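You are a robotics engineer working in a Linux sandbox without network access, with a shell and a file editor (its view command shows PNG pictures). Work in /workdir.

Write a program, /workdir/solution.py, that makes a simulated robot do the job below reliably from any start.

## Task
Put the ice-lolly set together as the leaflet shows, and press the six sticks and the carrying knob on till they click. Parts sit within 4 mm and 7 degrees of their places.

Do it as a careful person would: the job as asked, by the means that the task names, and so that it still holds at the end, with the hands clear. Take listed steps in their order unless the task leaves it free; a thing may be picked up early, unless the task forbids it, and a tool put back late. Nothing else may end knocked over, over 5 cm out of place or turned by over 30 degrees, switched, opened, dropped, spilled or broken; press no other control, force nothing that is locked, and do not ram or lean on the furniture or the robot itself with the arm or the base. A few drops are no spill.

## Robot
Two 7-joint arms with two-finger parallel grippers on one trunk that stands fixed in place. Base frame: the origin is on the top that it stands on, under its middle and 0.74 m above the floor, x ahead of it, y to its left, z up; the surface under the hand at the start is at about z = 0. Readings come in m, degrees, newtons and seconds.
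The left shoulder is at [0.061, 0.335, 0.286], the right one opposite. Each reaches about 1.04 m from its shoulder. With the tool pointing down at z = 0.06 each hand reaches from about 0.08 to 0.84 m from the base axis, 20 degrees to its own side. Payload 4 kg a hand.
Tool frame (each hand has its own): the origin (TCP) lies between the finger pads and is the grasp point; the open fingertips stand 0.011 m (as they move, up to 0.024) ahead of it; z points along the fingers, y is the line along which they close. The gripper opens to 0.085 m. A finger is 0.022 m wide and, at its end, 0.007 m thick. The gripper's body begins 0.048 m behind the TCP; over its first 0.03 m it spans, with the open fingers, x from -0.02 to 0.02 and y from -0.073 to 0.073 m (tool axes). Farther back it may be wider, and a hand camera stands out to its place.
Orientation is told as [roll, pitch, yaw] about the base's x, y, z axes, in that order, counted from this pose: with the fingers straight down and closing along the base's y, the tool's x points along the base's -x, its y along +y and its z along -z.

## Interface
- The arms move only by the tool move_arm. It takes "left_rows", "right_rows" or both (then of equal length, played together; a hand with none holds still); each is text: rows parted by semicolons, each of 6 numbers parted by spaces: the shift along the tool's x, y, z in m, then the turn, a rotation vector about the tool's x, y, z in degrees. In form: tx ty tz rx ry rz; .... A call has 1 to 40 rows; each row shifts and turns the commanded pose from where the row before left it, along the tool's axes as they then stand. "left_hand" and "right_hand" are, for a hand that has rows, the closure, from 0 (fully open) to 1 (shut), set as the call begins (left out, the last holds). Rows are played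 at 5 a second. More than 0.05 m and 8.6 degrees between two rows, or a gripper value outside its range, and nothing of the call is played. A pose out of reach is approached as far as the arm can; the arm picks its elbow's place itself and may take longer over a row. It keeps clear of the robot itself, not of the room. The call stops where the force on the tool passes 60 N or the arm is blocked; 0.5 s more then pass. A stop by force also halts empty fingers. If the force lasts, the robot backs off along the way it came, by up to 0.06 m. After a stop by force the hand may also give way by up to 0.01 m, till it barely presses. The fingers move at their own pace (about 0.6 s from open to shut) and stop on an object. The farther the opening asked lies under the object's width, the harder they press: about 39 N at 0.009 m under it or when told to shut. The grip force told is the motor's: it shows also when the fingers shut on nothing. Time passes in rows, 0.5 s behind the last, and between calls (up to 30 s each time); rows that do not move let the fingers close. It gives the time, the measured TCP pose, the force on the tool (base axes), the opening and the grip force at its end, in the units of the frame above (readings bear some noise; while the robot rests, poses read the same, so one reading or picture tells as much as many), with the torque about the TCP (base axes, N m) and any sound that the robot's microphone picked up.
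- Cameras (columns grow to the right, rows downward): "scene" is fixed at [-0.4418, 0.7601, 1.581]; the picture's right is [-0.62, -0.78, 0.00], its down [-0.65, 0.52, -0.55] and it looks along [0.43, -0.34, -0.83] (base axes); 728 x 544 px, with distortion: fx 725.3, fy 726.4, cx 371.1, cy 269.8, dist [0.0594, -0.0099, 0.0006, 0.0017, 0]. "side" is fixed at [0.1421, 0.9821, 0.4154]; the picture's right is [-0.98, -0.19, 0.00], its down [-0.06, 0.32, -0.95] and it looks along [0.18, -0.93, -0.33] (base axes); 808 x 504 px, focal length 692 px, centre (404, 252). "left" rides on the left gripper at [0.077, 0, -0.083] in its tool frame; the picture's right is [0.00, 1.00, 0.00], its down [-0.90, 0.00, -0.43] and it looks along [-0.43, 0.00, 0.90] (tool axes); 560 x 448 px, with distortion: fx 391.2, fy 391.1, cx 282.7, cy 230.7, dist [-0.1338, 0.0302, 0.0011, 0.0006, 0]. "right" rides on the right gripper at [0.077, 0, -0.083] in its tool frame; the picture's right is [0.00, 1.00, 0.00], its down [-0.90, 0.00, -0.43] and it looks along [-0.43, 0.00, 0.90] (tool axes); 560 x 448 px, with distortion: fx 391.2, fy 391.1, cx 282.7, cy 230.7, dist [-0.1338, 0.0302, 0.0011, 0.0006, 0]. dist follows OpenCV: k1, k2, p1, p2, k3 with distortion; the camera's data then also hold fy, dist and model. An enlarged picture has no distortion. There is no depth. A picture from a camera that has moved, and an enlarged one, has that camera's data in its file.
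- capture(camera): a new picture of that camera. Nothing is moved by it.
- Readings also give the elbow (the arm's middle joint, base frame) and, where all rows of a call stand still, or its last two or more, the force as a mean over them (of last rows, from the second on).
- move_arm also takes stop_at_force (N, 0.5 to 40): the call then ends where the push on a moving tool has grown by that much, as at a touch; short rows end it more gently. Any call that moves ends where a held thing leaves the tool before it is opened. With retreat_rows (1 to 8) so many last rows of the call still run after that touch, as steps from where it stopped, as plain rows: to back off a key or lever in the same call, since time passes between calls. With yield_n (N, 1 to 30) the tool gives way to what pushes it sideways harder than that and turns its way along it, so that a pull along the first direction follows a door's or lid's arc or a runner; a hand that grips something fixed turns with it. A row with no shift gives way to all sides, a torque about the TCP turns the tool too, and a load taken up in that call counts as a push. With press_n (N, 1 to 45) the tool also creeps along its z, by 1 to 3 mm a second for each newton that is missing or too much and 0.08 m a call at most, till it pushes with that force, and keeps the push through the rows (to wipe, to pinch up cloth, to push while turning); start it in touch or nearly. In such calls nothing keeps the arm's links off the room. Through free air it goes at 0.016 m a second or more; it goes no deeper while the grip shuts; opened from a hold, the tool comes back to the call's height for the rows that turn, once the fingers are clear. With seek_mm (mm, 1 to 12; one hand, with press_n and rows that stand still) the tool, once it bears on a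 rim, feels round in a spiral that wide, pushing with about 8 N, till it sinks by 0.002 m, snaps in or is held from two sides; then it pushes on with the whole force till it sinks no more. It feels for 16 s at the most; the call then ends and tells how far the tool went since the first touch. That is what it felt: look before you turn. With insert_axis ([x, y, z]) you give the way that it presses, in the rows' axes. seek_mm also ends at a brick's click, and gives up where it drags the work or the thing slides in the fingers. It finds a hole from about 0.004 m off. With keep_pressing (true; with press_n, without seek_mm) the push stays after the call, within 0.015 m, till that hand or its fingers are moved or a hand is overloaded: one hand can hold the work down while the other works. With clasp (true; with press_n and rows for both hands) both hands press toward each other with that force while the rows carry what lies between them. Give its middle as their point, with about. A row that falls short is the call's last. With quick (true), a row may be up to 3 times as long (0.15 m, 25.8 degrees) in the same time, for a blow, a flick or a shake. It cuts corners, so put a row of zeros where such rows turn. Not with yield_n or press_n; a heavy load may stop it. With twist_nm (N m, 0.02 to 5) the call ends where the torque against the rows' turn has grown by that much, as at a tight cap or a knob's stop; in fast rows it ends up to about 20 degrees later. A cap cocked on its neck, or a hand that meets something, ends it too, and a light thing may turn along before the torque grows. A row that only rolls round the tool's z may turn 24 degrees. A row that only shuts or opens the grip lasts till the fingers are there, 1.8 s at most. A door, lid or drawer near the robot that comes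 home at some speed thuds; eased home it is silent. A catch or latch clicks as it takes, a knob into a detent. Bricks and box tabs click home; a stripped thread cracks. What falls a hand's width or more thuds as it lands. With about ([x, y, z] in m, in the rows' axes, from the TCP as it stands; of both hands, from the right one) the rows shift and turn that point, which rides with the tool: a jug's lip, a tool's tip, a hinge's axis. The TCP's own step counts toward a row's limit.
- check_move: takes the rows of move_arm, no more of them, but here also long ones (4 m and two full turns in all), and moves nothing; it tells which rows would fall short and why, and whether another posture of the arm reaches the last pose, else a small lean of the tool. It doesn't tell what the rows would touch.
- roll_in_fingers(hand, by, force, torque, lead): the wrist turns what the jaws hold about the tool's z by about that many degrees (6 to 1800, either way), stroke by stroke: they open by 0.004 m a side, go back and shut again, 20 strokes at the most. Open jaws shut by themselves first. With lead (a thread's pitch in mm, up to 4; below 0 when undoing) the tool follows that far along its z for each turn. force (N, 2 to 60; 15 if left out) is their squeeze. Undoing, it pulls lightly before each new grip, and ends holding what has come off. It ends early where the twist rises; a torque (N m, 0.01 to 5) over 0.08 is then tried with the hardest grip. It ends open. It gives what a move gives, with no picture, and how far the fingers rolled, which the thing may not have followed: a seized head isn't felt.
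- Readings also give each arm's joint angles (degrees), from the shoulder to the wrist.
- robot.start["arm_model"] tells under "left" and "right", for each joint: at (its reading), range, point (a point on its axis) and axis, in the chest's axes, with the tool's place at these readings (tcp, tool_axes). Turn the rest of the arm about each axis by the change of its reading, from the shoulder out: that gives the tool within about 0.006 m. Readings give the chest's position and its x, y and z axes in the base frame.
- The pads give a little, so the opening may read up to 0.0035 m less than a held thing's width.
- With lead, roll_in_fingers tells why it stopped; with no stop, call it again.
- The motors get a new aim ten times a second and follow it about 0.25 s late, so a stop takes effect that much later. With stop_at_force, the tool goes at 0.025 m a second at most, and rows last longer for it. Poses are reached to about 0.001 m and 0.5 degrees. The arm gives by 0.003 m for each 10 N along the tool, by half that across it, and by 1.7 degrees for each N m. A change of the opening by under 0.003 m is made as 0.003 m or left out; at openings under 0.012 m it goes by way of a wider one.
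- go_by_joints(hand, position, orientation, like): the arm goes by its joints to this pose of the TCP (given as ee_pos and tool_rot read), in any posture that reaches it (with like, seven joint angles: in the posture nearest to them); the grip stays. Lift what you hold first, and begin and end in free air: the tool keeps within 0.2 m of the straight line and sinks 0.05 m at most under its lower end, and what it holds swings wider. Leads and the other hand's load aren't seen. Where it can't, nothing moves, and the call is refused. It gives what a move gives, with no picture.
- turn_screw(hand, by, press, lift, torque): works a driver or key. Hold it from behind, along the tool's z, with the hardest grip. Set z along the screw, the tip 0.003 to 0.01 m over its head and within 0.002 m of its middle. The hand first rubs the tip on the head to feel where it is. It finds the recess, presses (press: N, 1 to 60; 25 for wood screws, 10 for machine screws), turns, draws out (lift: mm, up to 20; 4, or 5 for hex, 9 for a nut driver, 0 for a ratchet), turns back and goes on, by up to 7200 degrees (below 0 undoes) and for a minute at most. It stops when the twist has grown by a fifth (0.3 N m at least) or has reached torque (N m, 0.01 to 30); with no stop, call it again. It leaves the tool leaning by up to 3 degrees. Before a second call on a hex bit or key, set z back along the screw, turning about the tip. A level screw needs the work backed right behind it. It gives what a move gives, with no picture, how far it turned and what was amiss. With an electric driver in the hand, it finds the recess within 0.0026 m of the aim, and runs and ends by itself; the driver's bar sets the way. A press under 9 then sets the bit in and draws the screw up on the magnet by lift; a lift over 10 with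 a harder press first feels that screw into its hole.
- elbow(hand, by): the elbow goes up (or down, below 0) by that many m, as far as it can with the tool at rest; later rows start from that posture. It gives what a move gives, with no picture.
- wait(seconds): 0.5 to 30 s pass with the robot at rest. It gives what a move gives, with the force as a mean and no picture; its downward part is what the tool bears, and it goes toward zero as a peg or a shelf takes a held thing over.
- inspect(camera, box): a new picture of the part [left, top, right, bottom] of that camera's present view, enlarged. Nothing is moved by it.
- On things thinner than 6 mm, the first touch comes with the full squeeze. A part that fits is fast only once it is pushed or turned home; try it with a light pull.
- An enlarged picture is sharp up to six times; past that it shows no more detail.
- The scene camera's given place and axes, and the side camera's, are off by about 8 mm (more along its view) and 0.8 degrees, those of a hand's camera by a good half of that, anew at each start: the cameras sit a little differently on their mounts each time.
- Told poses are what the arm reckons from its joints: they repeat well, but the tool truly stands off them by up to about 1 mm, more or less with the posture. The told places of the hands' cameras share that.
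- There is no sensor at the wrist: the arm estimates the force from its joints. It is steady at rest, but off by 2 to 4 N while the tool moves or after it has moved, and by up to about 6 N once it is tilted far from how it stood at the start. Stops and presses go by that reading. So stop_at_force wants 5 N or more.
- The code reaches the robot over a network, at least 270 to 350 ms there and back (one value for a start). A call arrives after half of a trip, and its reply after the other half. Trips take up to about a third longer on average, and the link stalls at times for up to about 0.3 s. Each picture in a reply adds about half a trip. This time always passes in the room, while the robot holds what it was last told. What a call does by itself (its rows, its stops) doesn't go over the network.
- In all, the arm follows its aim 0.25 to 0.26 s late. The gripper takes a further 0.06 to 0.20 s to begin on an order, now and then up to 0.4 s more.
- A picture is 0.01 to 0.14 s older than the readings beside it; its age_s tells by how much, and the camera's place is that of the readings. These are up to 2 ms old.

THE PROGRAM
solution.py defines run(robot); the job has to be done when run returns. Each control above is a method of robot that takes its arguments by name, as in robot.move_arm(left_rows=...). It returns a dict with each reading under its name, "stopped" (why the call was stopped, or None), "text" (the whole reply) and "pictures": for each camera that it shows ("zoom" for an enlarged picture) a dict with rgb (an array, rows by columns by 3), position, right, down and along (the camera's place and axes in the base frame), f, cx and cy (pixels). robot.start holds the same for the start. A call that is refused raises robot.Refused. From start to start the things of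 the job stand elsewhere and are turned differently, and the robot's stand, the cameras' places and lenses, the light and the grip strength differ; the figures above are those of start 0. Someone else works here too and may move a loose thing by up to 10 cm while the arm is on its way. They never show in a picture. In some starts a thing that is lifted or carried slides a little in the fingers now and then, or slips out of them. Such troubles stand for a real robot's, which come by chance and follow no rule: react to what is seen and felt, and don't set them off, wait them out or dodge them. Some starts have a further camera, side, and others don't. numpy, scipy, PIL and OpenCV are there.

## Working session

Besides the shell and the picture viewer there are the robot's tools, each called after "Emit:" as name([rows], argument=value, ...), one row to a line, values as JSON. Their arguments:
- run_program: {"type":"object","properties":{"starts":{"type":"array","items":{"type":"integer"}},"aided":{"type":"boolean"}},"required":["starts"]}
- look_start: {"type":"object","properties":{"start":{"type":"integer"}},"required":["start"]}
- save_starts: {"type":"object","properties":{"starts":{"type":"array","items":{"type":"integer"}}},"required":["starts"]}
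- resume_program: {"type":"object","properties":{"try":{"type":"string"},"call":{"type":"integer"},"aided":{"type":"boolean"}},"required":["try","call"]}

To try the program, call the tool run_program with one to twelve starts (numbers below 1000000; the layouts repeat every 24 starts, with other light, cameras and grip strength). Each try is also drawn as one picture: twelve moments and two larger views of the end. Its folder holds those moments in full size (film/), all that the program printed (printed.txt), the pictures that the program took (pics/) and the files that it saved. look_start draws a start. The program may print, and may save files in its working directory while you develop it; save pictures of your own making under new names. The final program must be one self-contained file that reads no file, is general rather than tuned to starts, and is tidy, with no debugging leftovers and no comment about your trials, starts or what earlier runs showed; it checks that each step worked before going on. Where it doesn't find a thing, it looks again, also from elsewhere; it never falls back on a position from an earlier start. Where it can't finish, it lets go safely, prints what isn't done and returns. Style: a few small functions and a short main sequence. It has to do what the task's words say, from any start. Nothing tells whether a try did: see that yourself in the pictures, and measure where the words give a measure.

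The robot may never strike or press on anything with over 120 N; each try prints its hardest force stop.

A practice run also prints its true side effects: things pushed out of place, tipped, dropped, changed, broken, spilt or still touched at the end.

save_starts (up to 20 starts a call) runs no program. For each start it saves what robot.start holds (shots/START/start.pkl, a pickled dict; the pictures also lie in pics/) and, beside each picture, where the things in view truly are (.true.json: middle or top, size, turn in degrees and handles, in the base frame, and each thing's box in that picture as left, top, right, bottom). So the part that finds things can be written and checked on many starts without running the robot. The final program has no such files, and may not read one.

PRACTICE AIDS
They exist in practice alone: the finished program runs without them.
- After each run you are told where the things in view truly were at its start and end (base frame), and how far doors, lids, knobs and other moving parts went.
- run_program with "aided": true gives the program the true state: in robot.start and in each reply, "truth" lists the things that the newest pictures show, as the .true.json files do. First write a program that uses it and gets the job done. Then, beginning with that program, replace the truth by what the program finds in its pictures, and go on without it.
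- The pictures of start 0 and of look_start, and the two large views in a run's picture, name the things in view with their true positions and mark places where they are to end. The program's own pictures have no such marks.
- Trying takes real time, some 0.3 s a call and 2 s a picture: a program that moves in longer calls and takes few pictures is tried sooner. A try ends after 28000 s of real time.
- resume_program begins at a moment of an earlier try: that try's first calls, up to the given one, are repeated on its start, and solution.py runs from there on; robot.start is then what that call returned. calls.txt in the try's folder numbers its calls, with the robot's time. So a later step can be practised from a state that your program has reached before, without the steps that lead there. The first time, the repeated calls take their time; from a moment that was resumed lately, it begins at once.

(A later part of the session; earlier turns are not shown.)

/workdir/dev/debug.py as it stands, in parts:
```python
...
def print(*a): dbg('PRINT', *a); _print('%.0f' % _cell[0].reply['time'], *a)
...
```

View /workdir/runs/032_start116/film.png

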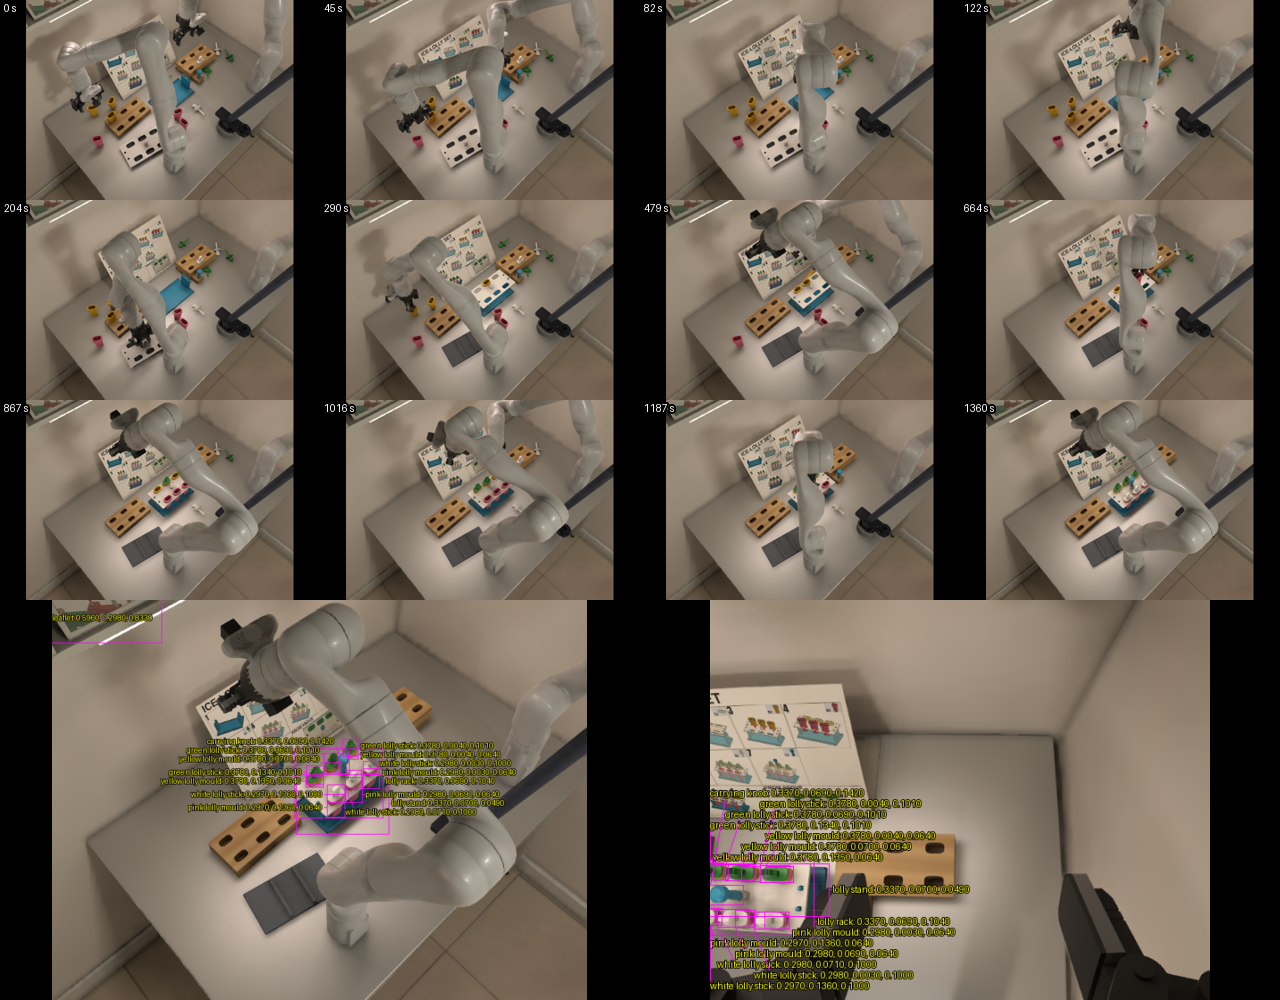

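```bash
cd /workdir; cmp solution.py sol_clean_032.py && echo same; grep -n "KNOB" src/b_kinds.py; python3 - <<'E'
import glob,cv2,numpy as np
fs=sorted(glob.glob('runs/032_start272/pics/*.png'),key=lambda f:int(f.split('/')[-1].split('_')[0]))[-3:]
cv2.imwrite('v/a.png',np.hstack([cv2.imread(f) for f in fs])); print(fs)
E
```

```text
same
58:KNOB_RESTS = frame(z=30), frame(), frame(y=31, z=9, roll=84)
70:KNOB = Kind('knob', 'blue', knob_parts(), 50, KNOB_RESTS, (0, 1))
['runs/032_start272/pics/509_right.png', 'runs/032_start272/pics/517_right.png', 'runs/032_start272/pics/524_right.png']
```

View /workdir/v/a.png

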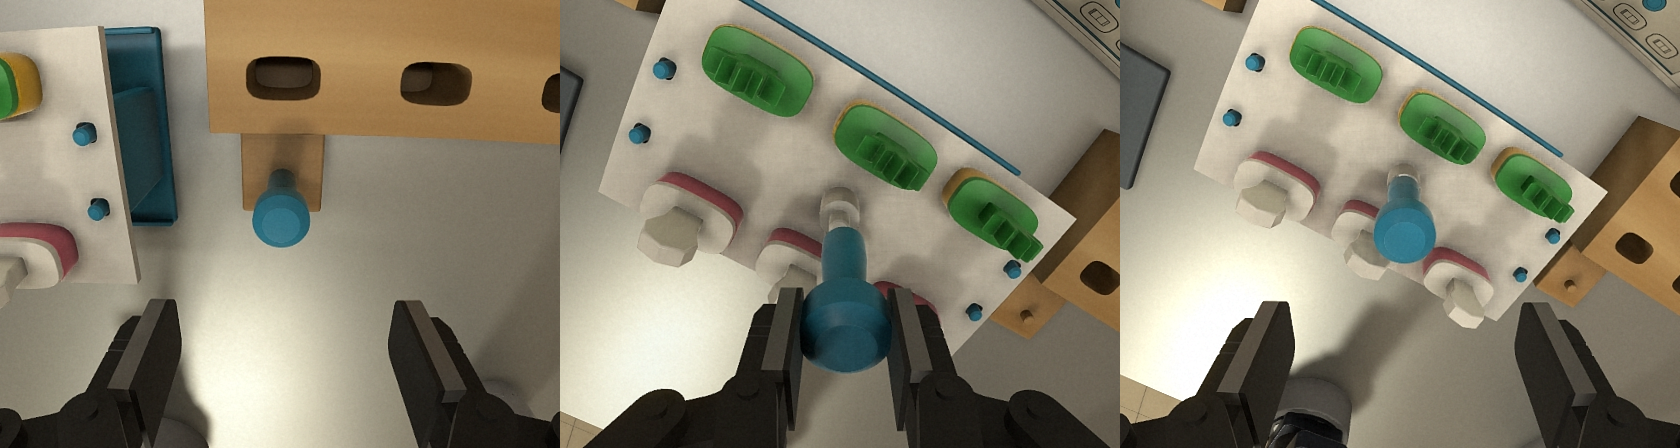

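Emit:
run_program(starts=[120,135,114,121,130,132])

```text
start 120: the program ran to its end; ended at 1032 s after 500 calls; force stops 0; side effects: none; picture: runs/034_start120/film.png
truly, at the start (base frame, m): lolly stand middle [0.335, 0.07, 0.049], turned -90.0 degrees; lolly rack middle [0.227, 0.37, 0.037], turned -104.0 degrees; pink lolly mould middle [0.446, 0.134, 0.043], turned 64.0 degrees; pink lolly mould middle [0.217, 0.154, 0.043], turned -117.0 degrees; pink lolly mould middle [0.576, 0.358, 0.043], turned 156.0 degrees; yellow lolly mould middle [0.368, 0.337, 0.051], turned -95.0 degrees; yellow lolly mould middle [0.428, 0.467, 0.043], turned -130.0 degrees; yellow lolly mould middle [0.45, 0.018, 0.043], turned 105.0 degrees; white lolly stick middle [0.375, -0.2, 0.055], turned -90.0 degrees; white lolly stick middle [0.164, 0.036, 0.015], turned -143.0 degrees; white lolly stick middle [0.232, -0.094, 0.015], turned 82.0 degrees; green lolly stick middle [0.513, -0.326, 0.015], turned -14.0 degrees; green lolly stick middle [0.533, -0.213, 0.015], turned 15.0 degrees; green lolly stick middle [0.206, -0.196, 0.015], turned 90.0 degrees; carrying knob middle [0.311, -0.125, 0.061], turned -90.0 degrees; mould block middle [0.399, 0.335, 0.018], turned -95.0 degrees
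truly, at the end (base frame, m): lolly stand middle [0.336, 0.071, 0.049], turned -90.0 degrees; lolly rack middle [0.337, 0.071, 0.104], turned -90.0 degrees; pink lolly mould middle [0.297, 0.071, 0.064], turned 90.0 degrees; pink lolly mould middle [0.297, 0.005, 0.064], turned -90.0 degrees; pink lolly mould middle [0.297, 0.137, 0.064], turned 90.0 degrees; yellow lolly mould middle [0.377, 0.071, 0.064], turned -90.0 degrees; yellow lolly mould middle [0.377, 0.137, 0.064], turned 89.0 degrees; yellow lolly mould middle [0.377, 0.006, 0.064], turned 90.0 degrees; white lolly stick middle [0.297, 0.072, 0.1], turned -89.0 degrees; white lolly stick middle [0.297, 0.006, 0.1], turned 90.0 degrees; white lolly stick middle [0.297, 0.138, 0.1], turned 90.0 degrees; green lolly stick middle [0.377, 0.005, 0.101], turned 90.0 degrees; green lolly stick middle [0.377, 0.137, 0.101], turned 90.0 degrees; green lolly stick middle [0.377, 0.071, 0.101], turned 89.0 degrees; carrying knob middle [0.337, 0.071, 0.142], turned -93.0 degrees; leaflet middle [0.596, 0.298, 0.833], turned -90.0 degrees
The set is put together.

start 135: the program ran to its end; ended at 1175 s after 541 calls; force stops 0; side effects: none; picture: runs/034_start135/film.png
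truly, at the start (base frame, m): lolly stand middle [0.323, 0.034, 0.049], turned -90.0 degrees; lolly rack middle [0.215, 0.312, 0.037], turned -78.0 degrees; pink lolly mould middle [0.567, 0.366, 0.043], turned 146.0 degrees; pink lolly mould middle [0.291, 0.492, 0.043], turned 160.0 degrees; pink lolly mould middle [0.436, 0.29, 0.051], turned -90.0 degrees; yellow lolly mould middle [0.185, 0.036, 0.043], turned -64.0 degrees; yellow lolly mould middle [0.419, 0.473, 0.043], turned -132.0 degrees; yellow lolly mould middle [0.446, -0.078, 0.043], turned -46.0 degrees; white lolly stick middle [0.375, -0.25, 0.055], turned -90.0 degrees; white lolly stick middle [0.173, -0.068, 0.015], turned 118.0 degrees; white lolly stick middle [0.398, -0.435, 0.015], turned -65.0 degrees; green lolly stick middle [0.452, 0.065, 0.015], turned -2.0 degrees; green lolly stick middle [0.245, -0.28, 0.015], turned 8.0 degrees; green lolly stick middle [0.529, -0.284, 0.015], turned -29.0 degrees; carrying knob middle [0.311, -0.175, 0.061], turned -90.0 degrees; mould block middle [0.405, 0.29, 0.018], turned -90.0 degrees
truly, at the end (base frame, m): lolly stand middle [0.324, 0.035, 0.049], turned -90.0 degrees; lolly rack middle [0.325, 0.035, 0.104], turned -90.0 degrees; pink lolly mould middle [0.285, 0.101, 0.064], turned 90.0 degrees; pink lolly mould middle [0.286, -0.03, 0.064], turned 90.0 degrees; pink lolly mould middle [0.285, 0.035, 0.064], turned -90.0 degrees; yellow lolly mould middle [0.365, -0.03, 0.064], turned -89.0 degrees; yellow lolly mould middle [0.366, 0.036, 0.064], turned -89.0 degrees; yellow lolly mould middle [0.366, 0.102, 0.064], turned -90.0 degrees; white lolly stick middle [0.285, 0.103, 0.1], turned -89.0 degrees; white lolly stick middle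 [0.285, 0.036, 0.1], turned 91.0 degrees; white lolly stick middle [0.286, -0.03, 0.101], turned 90.0 degrees; green lolly stick middle [0.365, -0.03, 0.101], turned 91.0 degrees; green lolly stick middle [0.366, 0.036, 0.101], turned 90.0 degrees; green lolly stick middle [0.366, 0.102, 0.101], turned 90.0 degrees; carrying knob middle [0.325, 0.035, 0.142], turned -89.0 degrees
a part slipped out of the fingers
The set is put together.

start 114: the program ran to its end; ended at 1121 s after 528 calls; force stops 0; side effects: none; picture: runs/034_start114/film.png
truly, at the start (base frame, m): lolly stand middle [0.341, 0.094, 0.049], turned -85.0 degrees; lolly rack middle [0.216, 0.417, 0.037], turned -78.0 degrees; pink lolly mould middle [0.356, 0.475, 0.051], turned -93.0 degrees; pink lolly mould middle [0.378, 0.601, 0.043], turned -153.0 degrees; pink lolly mould middle [0.465, 0.157, 0.043], turned 106.0 degrees; yellow lolly mould middle [0.461, 0.22, 0.043], turned 1.0 degrees; yellow lolly mould middle [0.559, 0.463, 0.043], turned 29.0 degrees; yellow lolly mould middle [0.561, 0.385, 0.043], turned -65.0 degrees; white lolly stick middle [0.36, -0.176, 0.055], turned -97.0 degrees; white lolly stick middle [0.198, 0.07, 0.015], turned -161.0 degrees; white lolly stick middle [0.352, -0.343, 0.015], turned 14.0 degrees; green lolly stick middle [0.565, -0.234, 0.015], turned 25.0 degrees; green lolly stick middle [0.496, -0.14, 0.015], turned 179.0 degrees; carrying knob middle [0.305, -0.095, 0.061], turned -97.0 degrees; mould block middle [0.384, 0.399, 0.018], turned -93.0 degrees; leaflet middle [0.6, 0.12, 0.133], turned -90.0 degrees
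truly, at the end (base frame, m): lolly stand middle [0.342, 0.095, 0.049], turned -85.0 degrees; lolly rack middle [0.341, 0.096, 0.104], turned -85.0 degrees; pink lolly mould middle [0.302, 0.092, 0.064], turned -85.0 degrees; pink lolly mould middle [0.308, 0.026, 0.064], turned 95.0 degrees; pink lolly mould middle [0.294, 0.158, 0.064], turned 95.0 degrees; yellow lolly mould middle [0.381, 0.099, 0.064], turned 96.0 degrees; yellow lolly mould middle [0.375, 0.165, 0.064], turned -85.0 degrees; yellow lolly mould middle [0.388, 0.034, 0.064], turned 97.0 degrees; white lolly stick middle [0.294, 0.159, 0.1], turned -86.0 degrees; white lolly stick middle [0.302, 0.093, 0.1], turned 95.0 degrees; white lolly stick middle [0.308, 0.026, 0.1], turned 95.0 degrees; green lolly stick middle [0.388, 0.034, 0.101], turned 95.0 degrees; green lolly stick middle [0.375, 0.165, 0.101], turned 95.0 degrees; green lolly stick middle [0.381, 0.099, 0.101], turned 96.0 degrees; carrying knob middle [0.341, 0.096, 0.142], turned -89.0 degrees
The set is put together.

start 121: the program ran to its end; ended at 961 s after 479 calls; force stops 0; side effects: none; picture: runs/034_start121/film.png
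truly, at the start (base frame, m): lolly stand middle [0.285, 0.07, 0.049], turned -90.0 degrees; lolly rack middle [0.187, 0.378, 0.037], turned -88.0 degrees; pink lolly mould middle [0.126, 0.193, 0.043], turned 151.0 degrees; pink lolly mould middle [0.324, 0.265, 0.051], turned -90.0 degrees; pink lolly mould middle [0.142, 0.1, 0.043], turned -13.0 degrees; yellow lolly mould middle [0.514, 0.331, 0.043], turned -115.0 degrees; yellow lolly mould middle [0.406, 0.164, 0.043], turned 37.0 degrees; yellow lolly mould middle [0.374, 0.493, 0.043], turned 115.0 degrees; white lolly stick middle [0.325, -0.2, 0.055], turned -90.0 degrees; white lolly stick middle [0.145, -0.094, 0.015], turned -86.0 degrees; white lolly stick middle [0.425, -0.363, 0.015], turned -173.0 degrees; green lolly stick middle [0.176, -0.018, 0.015], turned -120.0 degrees; green lolly stick middle [0.126, -0.165, 0.015], turned -176.0 degrees; green lolly stick middle [0.205, -0.321, 0.015], turned 37.0 degrees; carrying knob middle [0.261, -0.125, 0.061], turned -90.0 degrees; stick block middle [0.328, -0.2, 0.031], turned -90.0 degrees
truly, at the end (base frame, m): lolly stand middle [0.286, 0.07, 0.049], turned -90.0 degrees; lolly rack middle [0.286, 0.07, 0.104], turned -90.0 degrees; pink lolly mould middle [0.245, 0.003, 0.064], turned -90.0 degrees; pink lolly mould middle [0.246, 0.07, 0.064], turned -90.0 degrees; pink lolly mould middle [0.246, 0.135, 0.064], turned -90.0 degrees; yellow lolly mould middle [0.326, 0.003, 0.064], turned 89.0 degrees; yellow lolly mould middle [0.326, 0.136, 0.064], turned -90.0 degrees; yellow lolly mould middle [0.326, 0.07, 0.064], turned 90.0 degrees; white lolly stick middle [0.245, 0.004, 0.1], turned -90.0 degrees; white lolly stick middle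 [0.246, 0.137, 0.1], turned 91.0 degrees; white lolly stick middle [0.246, 0.071, 0.101], turned 90.0 degrees; green lolly stick middle [0.326, 0.004, 0.101], turned 90.0 degrees; green lolly stick middle [0.326, 0.136, 0.101], turned 90.0 degrees; green lolly stick middle [0.326, 0.071, 0.101], turned 90.0 degrees; carrying knob middle [0.286, 0.07, 0.142], turned -92.0 degrees
The set is put together.

start 130: the program ran to its end; ended at 1087 s after 515 calls; force stops 0; side effects: none; picture: runs/034_start130/film.png
truly, at the start (base frame, m): lolly stand middle [0.343, 0.036, 0.049], turned -87.0 degrees; lolly rack middle [0.221, 0.327, 0.037], turned -106.0 degrees; pink lolly mould middle [0.606, 0.313, 0.043], turned 67.0 degrees; pink lolly mould middle [0.374, 0.215, 0.051], turned -90.0 degrees; pink lolly mould middle [0.39, 0.472, 0.043], turned 149.0 degrees; yellow lolly mould middle [0.506, 0.256, 0.043], turned 133.0 degrees; yellow lolly mould middle [0.45, 0.079, 0.043], turned -74.0 degrees; yellow lolly mould middle [0.206, 0.092, 0.043], turned 102.0 degrees; white lolly stick middle [0.362, -0.24, 0.055], turned -89.0 degrees; white lolly stick middle [0.177, -0.21, 0.015], turned 10.0 degrees; white lolly stick middle [0.42, -0.397, 0.015], turned 67.0 degrees; green lolly stick middle [0.39, -0.458, 0.015], turned -80.0 degrees; green lolly stick middle [0.168, -0.059, 0.015], turned 107.0 degrees; green lolly stick middle [0.505, -0.324, 0.015], turned -117.0 degrees; carrying knob middle [0.297, -0.166, 0.061], turned -89.0 degrees; mould block middle [0.405, 0.29, 0.018], turned -90.0 degrees
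truly, at the end (base frame, m): lolly stand middle [0.344, 0.036, 0.049], turned -87.0 degrees; lolly rack middle [0.345, 0.036, 0.104], turned -87.0 degrees; pink lolly mould middle [0.308, -0.032, 0.064], turned -87.0 degrees; pink lolly mould middle [0.305, 0.034, 0.064], turned -88.0 degrees; pink lolly mould middle [0.302, 0.1, 0.064], turned 92.0 degrees; yellow lolly mould middle [0.386, 0.038, 0.064], turned 93.0 degrees; yellow lolly mould middle [0.382, 0.104, 0.064], turned -87.0 degrees; yellow lolly mould middle [0.389, -0.027, 0.064], turned 93.0 degrees; white lolly stick middle [0.302, 0.101, 0.1], turned -88.0 degrees; white lolly stick middle [0.305, 0.035, 0.1], turned 93.0 degrees; white lolly stick middle [0.308, -0.031, 0.1], turned 94.0 degrees; green lolly stick middle [0.386, 0.038, 0.101], turned 94.0 degrees; green lolly stick middle [0.389, -0.028, 0.101], turned 93.0 degrees; green lolly stick middle [0.382, 0.103, 0.101], turned 94.0 degrees; carrying knob middle [0.345, 0.036, 0.142], turned -85.0 degrees; leaflet middle [0.596, 0.248, 0.833], turned -90.0 degrees
the green stick lies otherwise than it seemed
the white stick has to be laid down in the open first
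The set is put together.

start 132: the program ran to its end; ended at 1040 s after 508 calls; force stops 0; side effects: none; picture: runs/034_start132/film.png
truly, at the start (base frame, m): lolly stand middle [0.285, 0.07, 0.049], turned -90.0 degrees; lolly rack middle [0.194, 0.348, 0.037], turned -88.0 degrees; pink lolly mould middle [0.324, 0.415, 0.051], turned -90.0 degrees; pink lolly mould middle [0.385, 0.518, 0.043], turned -37.0 degrees; pink lolly mould middle [0.551, 0.35, 0.043], turned 44.0 degrees; yellow lolly mould middle [0.464, 0.348, 0.043], turned 119.0 degrees; yellow lolly mould middle [0.285, 0.532, 0.043], turned -91.0 degrees; yellow lolly mould middle [0.406, 0.17, 0.043], turned -152.0 degrees; white lolly stick middle [0.325, -0.2, 0.055], turned -90.0 degrees; white lolly stick middle [0.121, -0.188, 0.015], turned 8.0 degrees; white lolly stick middle [0.498, -0.299, 0.015], turned -96.0 degrees; green lolly stick middle [0.117, 0.166, 0.015], turned -120.0 degrees; green lolly stick middle [0.476, -0.185, 0.015], turned -161.0 degrees; green lolly stick middle [0.389, -0.034, 0.012], turned -82.0 degrees; carrying knob middle [0.261, -0.125, 0.061], turned -90.0 degrees; leaflet middle [0.55, 0.07, 0.133], turned -90.0 degrees
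truly, at the end (base frame, m): lolly stand middle [0.285, 0.07, 0.049], turned -90.0 degrees; lolly rack middle [0.285, 0.071, 0.104], turned -90.0 degrees; pink lolly mould middle [0.245, 0.071, 0.064], turned -91.0 degrees; pink lolly mould middle [0.244, 0.136, 0.064], turned -91.0 degrees; pink lolly mould middle [0.245, 0.004, 0.064], turned -90.0 degrees; yellow lolly mould middle [0.326, 0.071, 0.064], turned 90.0 degrees; yellow lolly mould middle [0.325, 0.005, 0.064], turned 89.0 degrees; yellow lolly mould middle [0.325, 0.136, 0.064], turned 89.0 degrees; white lolly stick middle [0.244, 0.137, 0.1], turned -89.0 degrees; white lolly stick middle [0.245, 0.005, 0.1], turned 91.0 degrees; white lolly stick middle [0.245, 0.07, 0.1], turned 89.0 degrees; green lolly stick middle [0.325, 0.136, 0.101], turned 90.0 degrees; green lolly stick middle [0.325, 0.004, 0.101], turned 90.0 degrees; green lolly stick middle [0.326, 0.073, 0.101], turned 91.0 degrees; carrying knob middle [0.285, 0.071, 0.142], turned -61.0 degrees
The set is put together.
```

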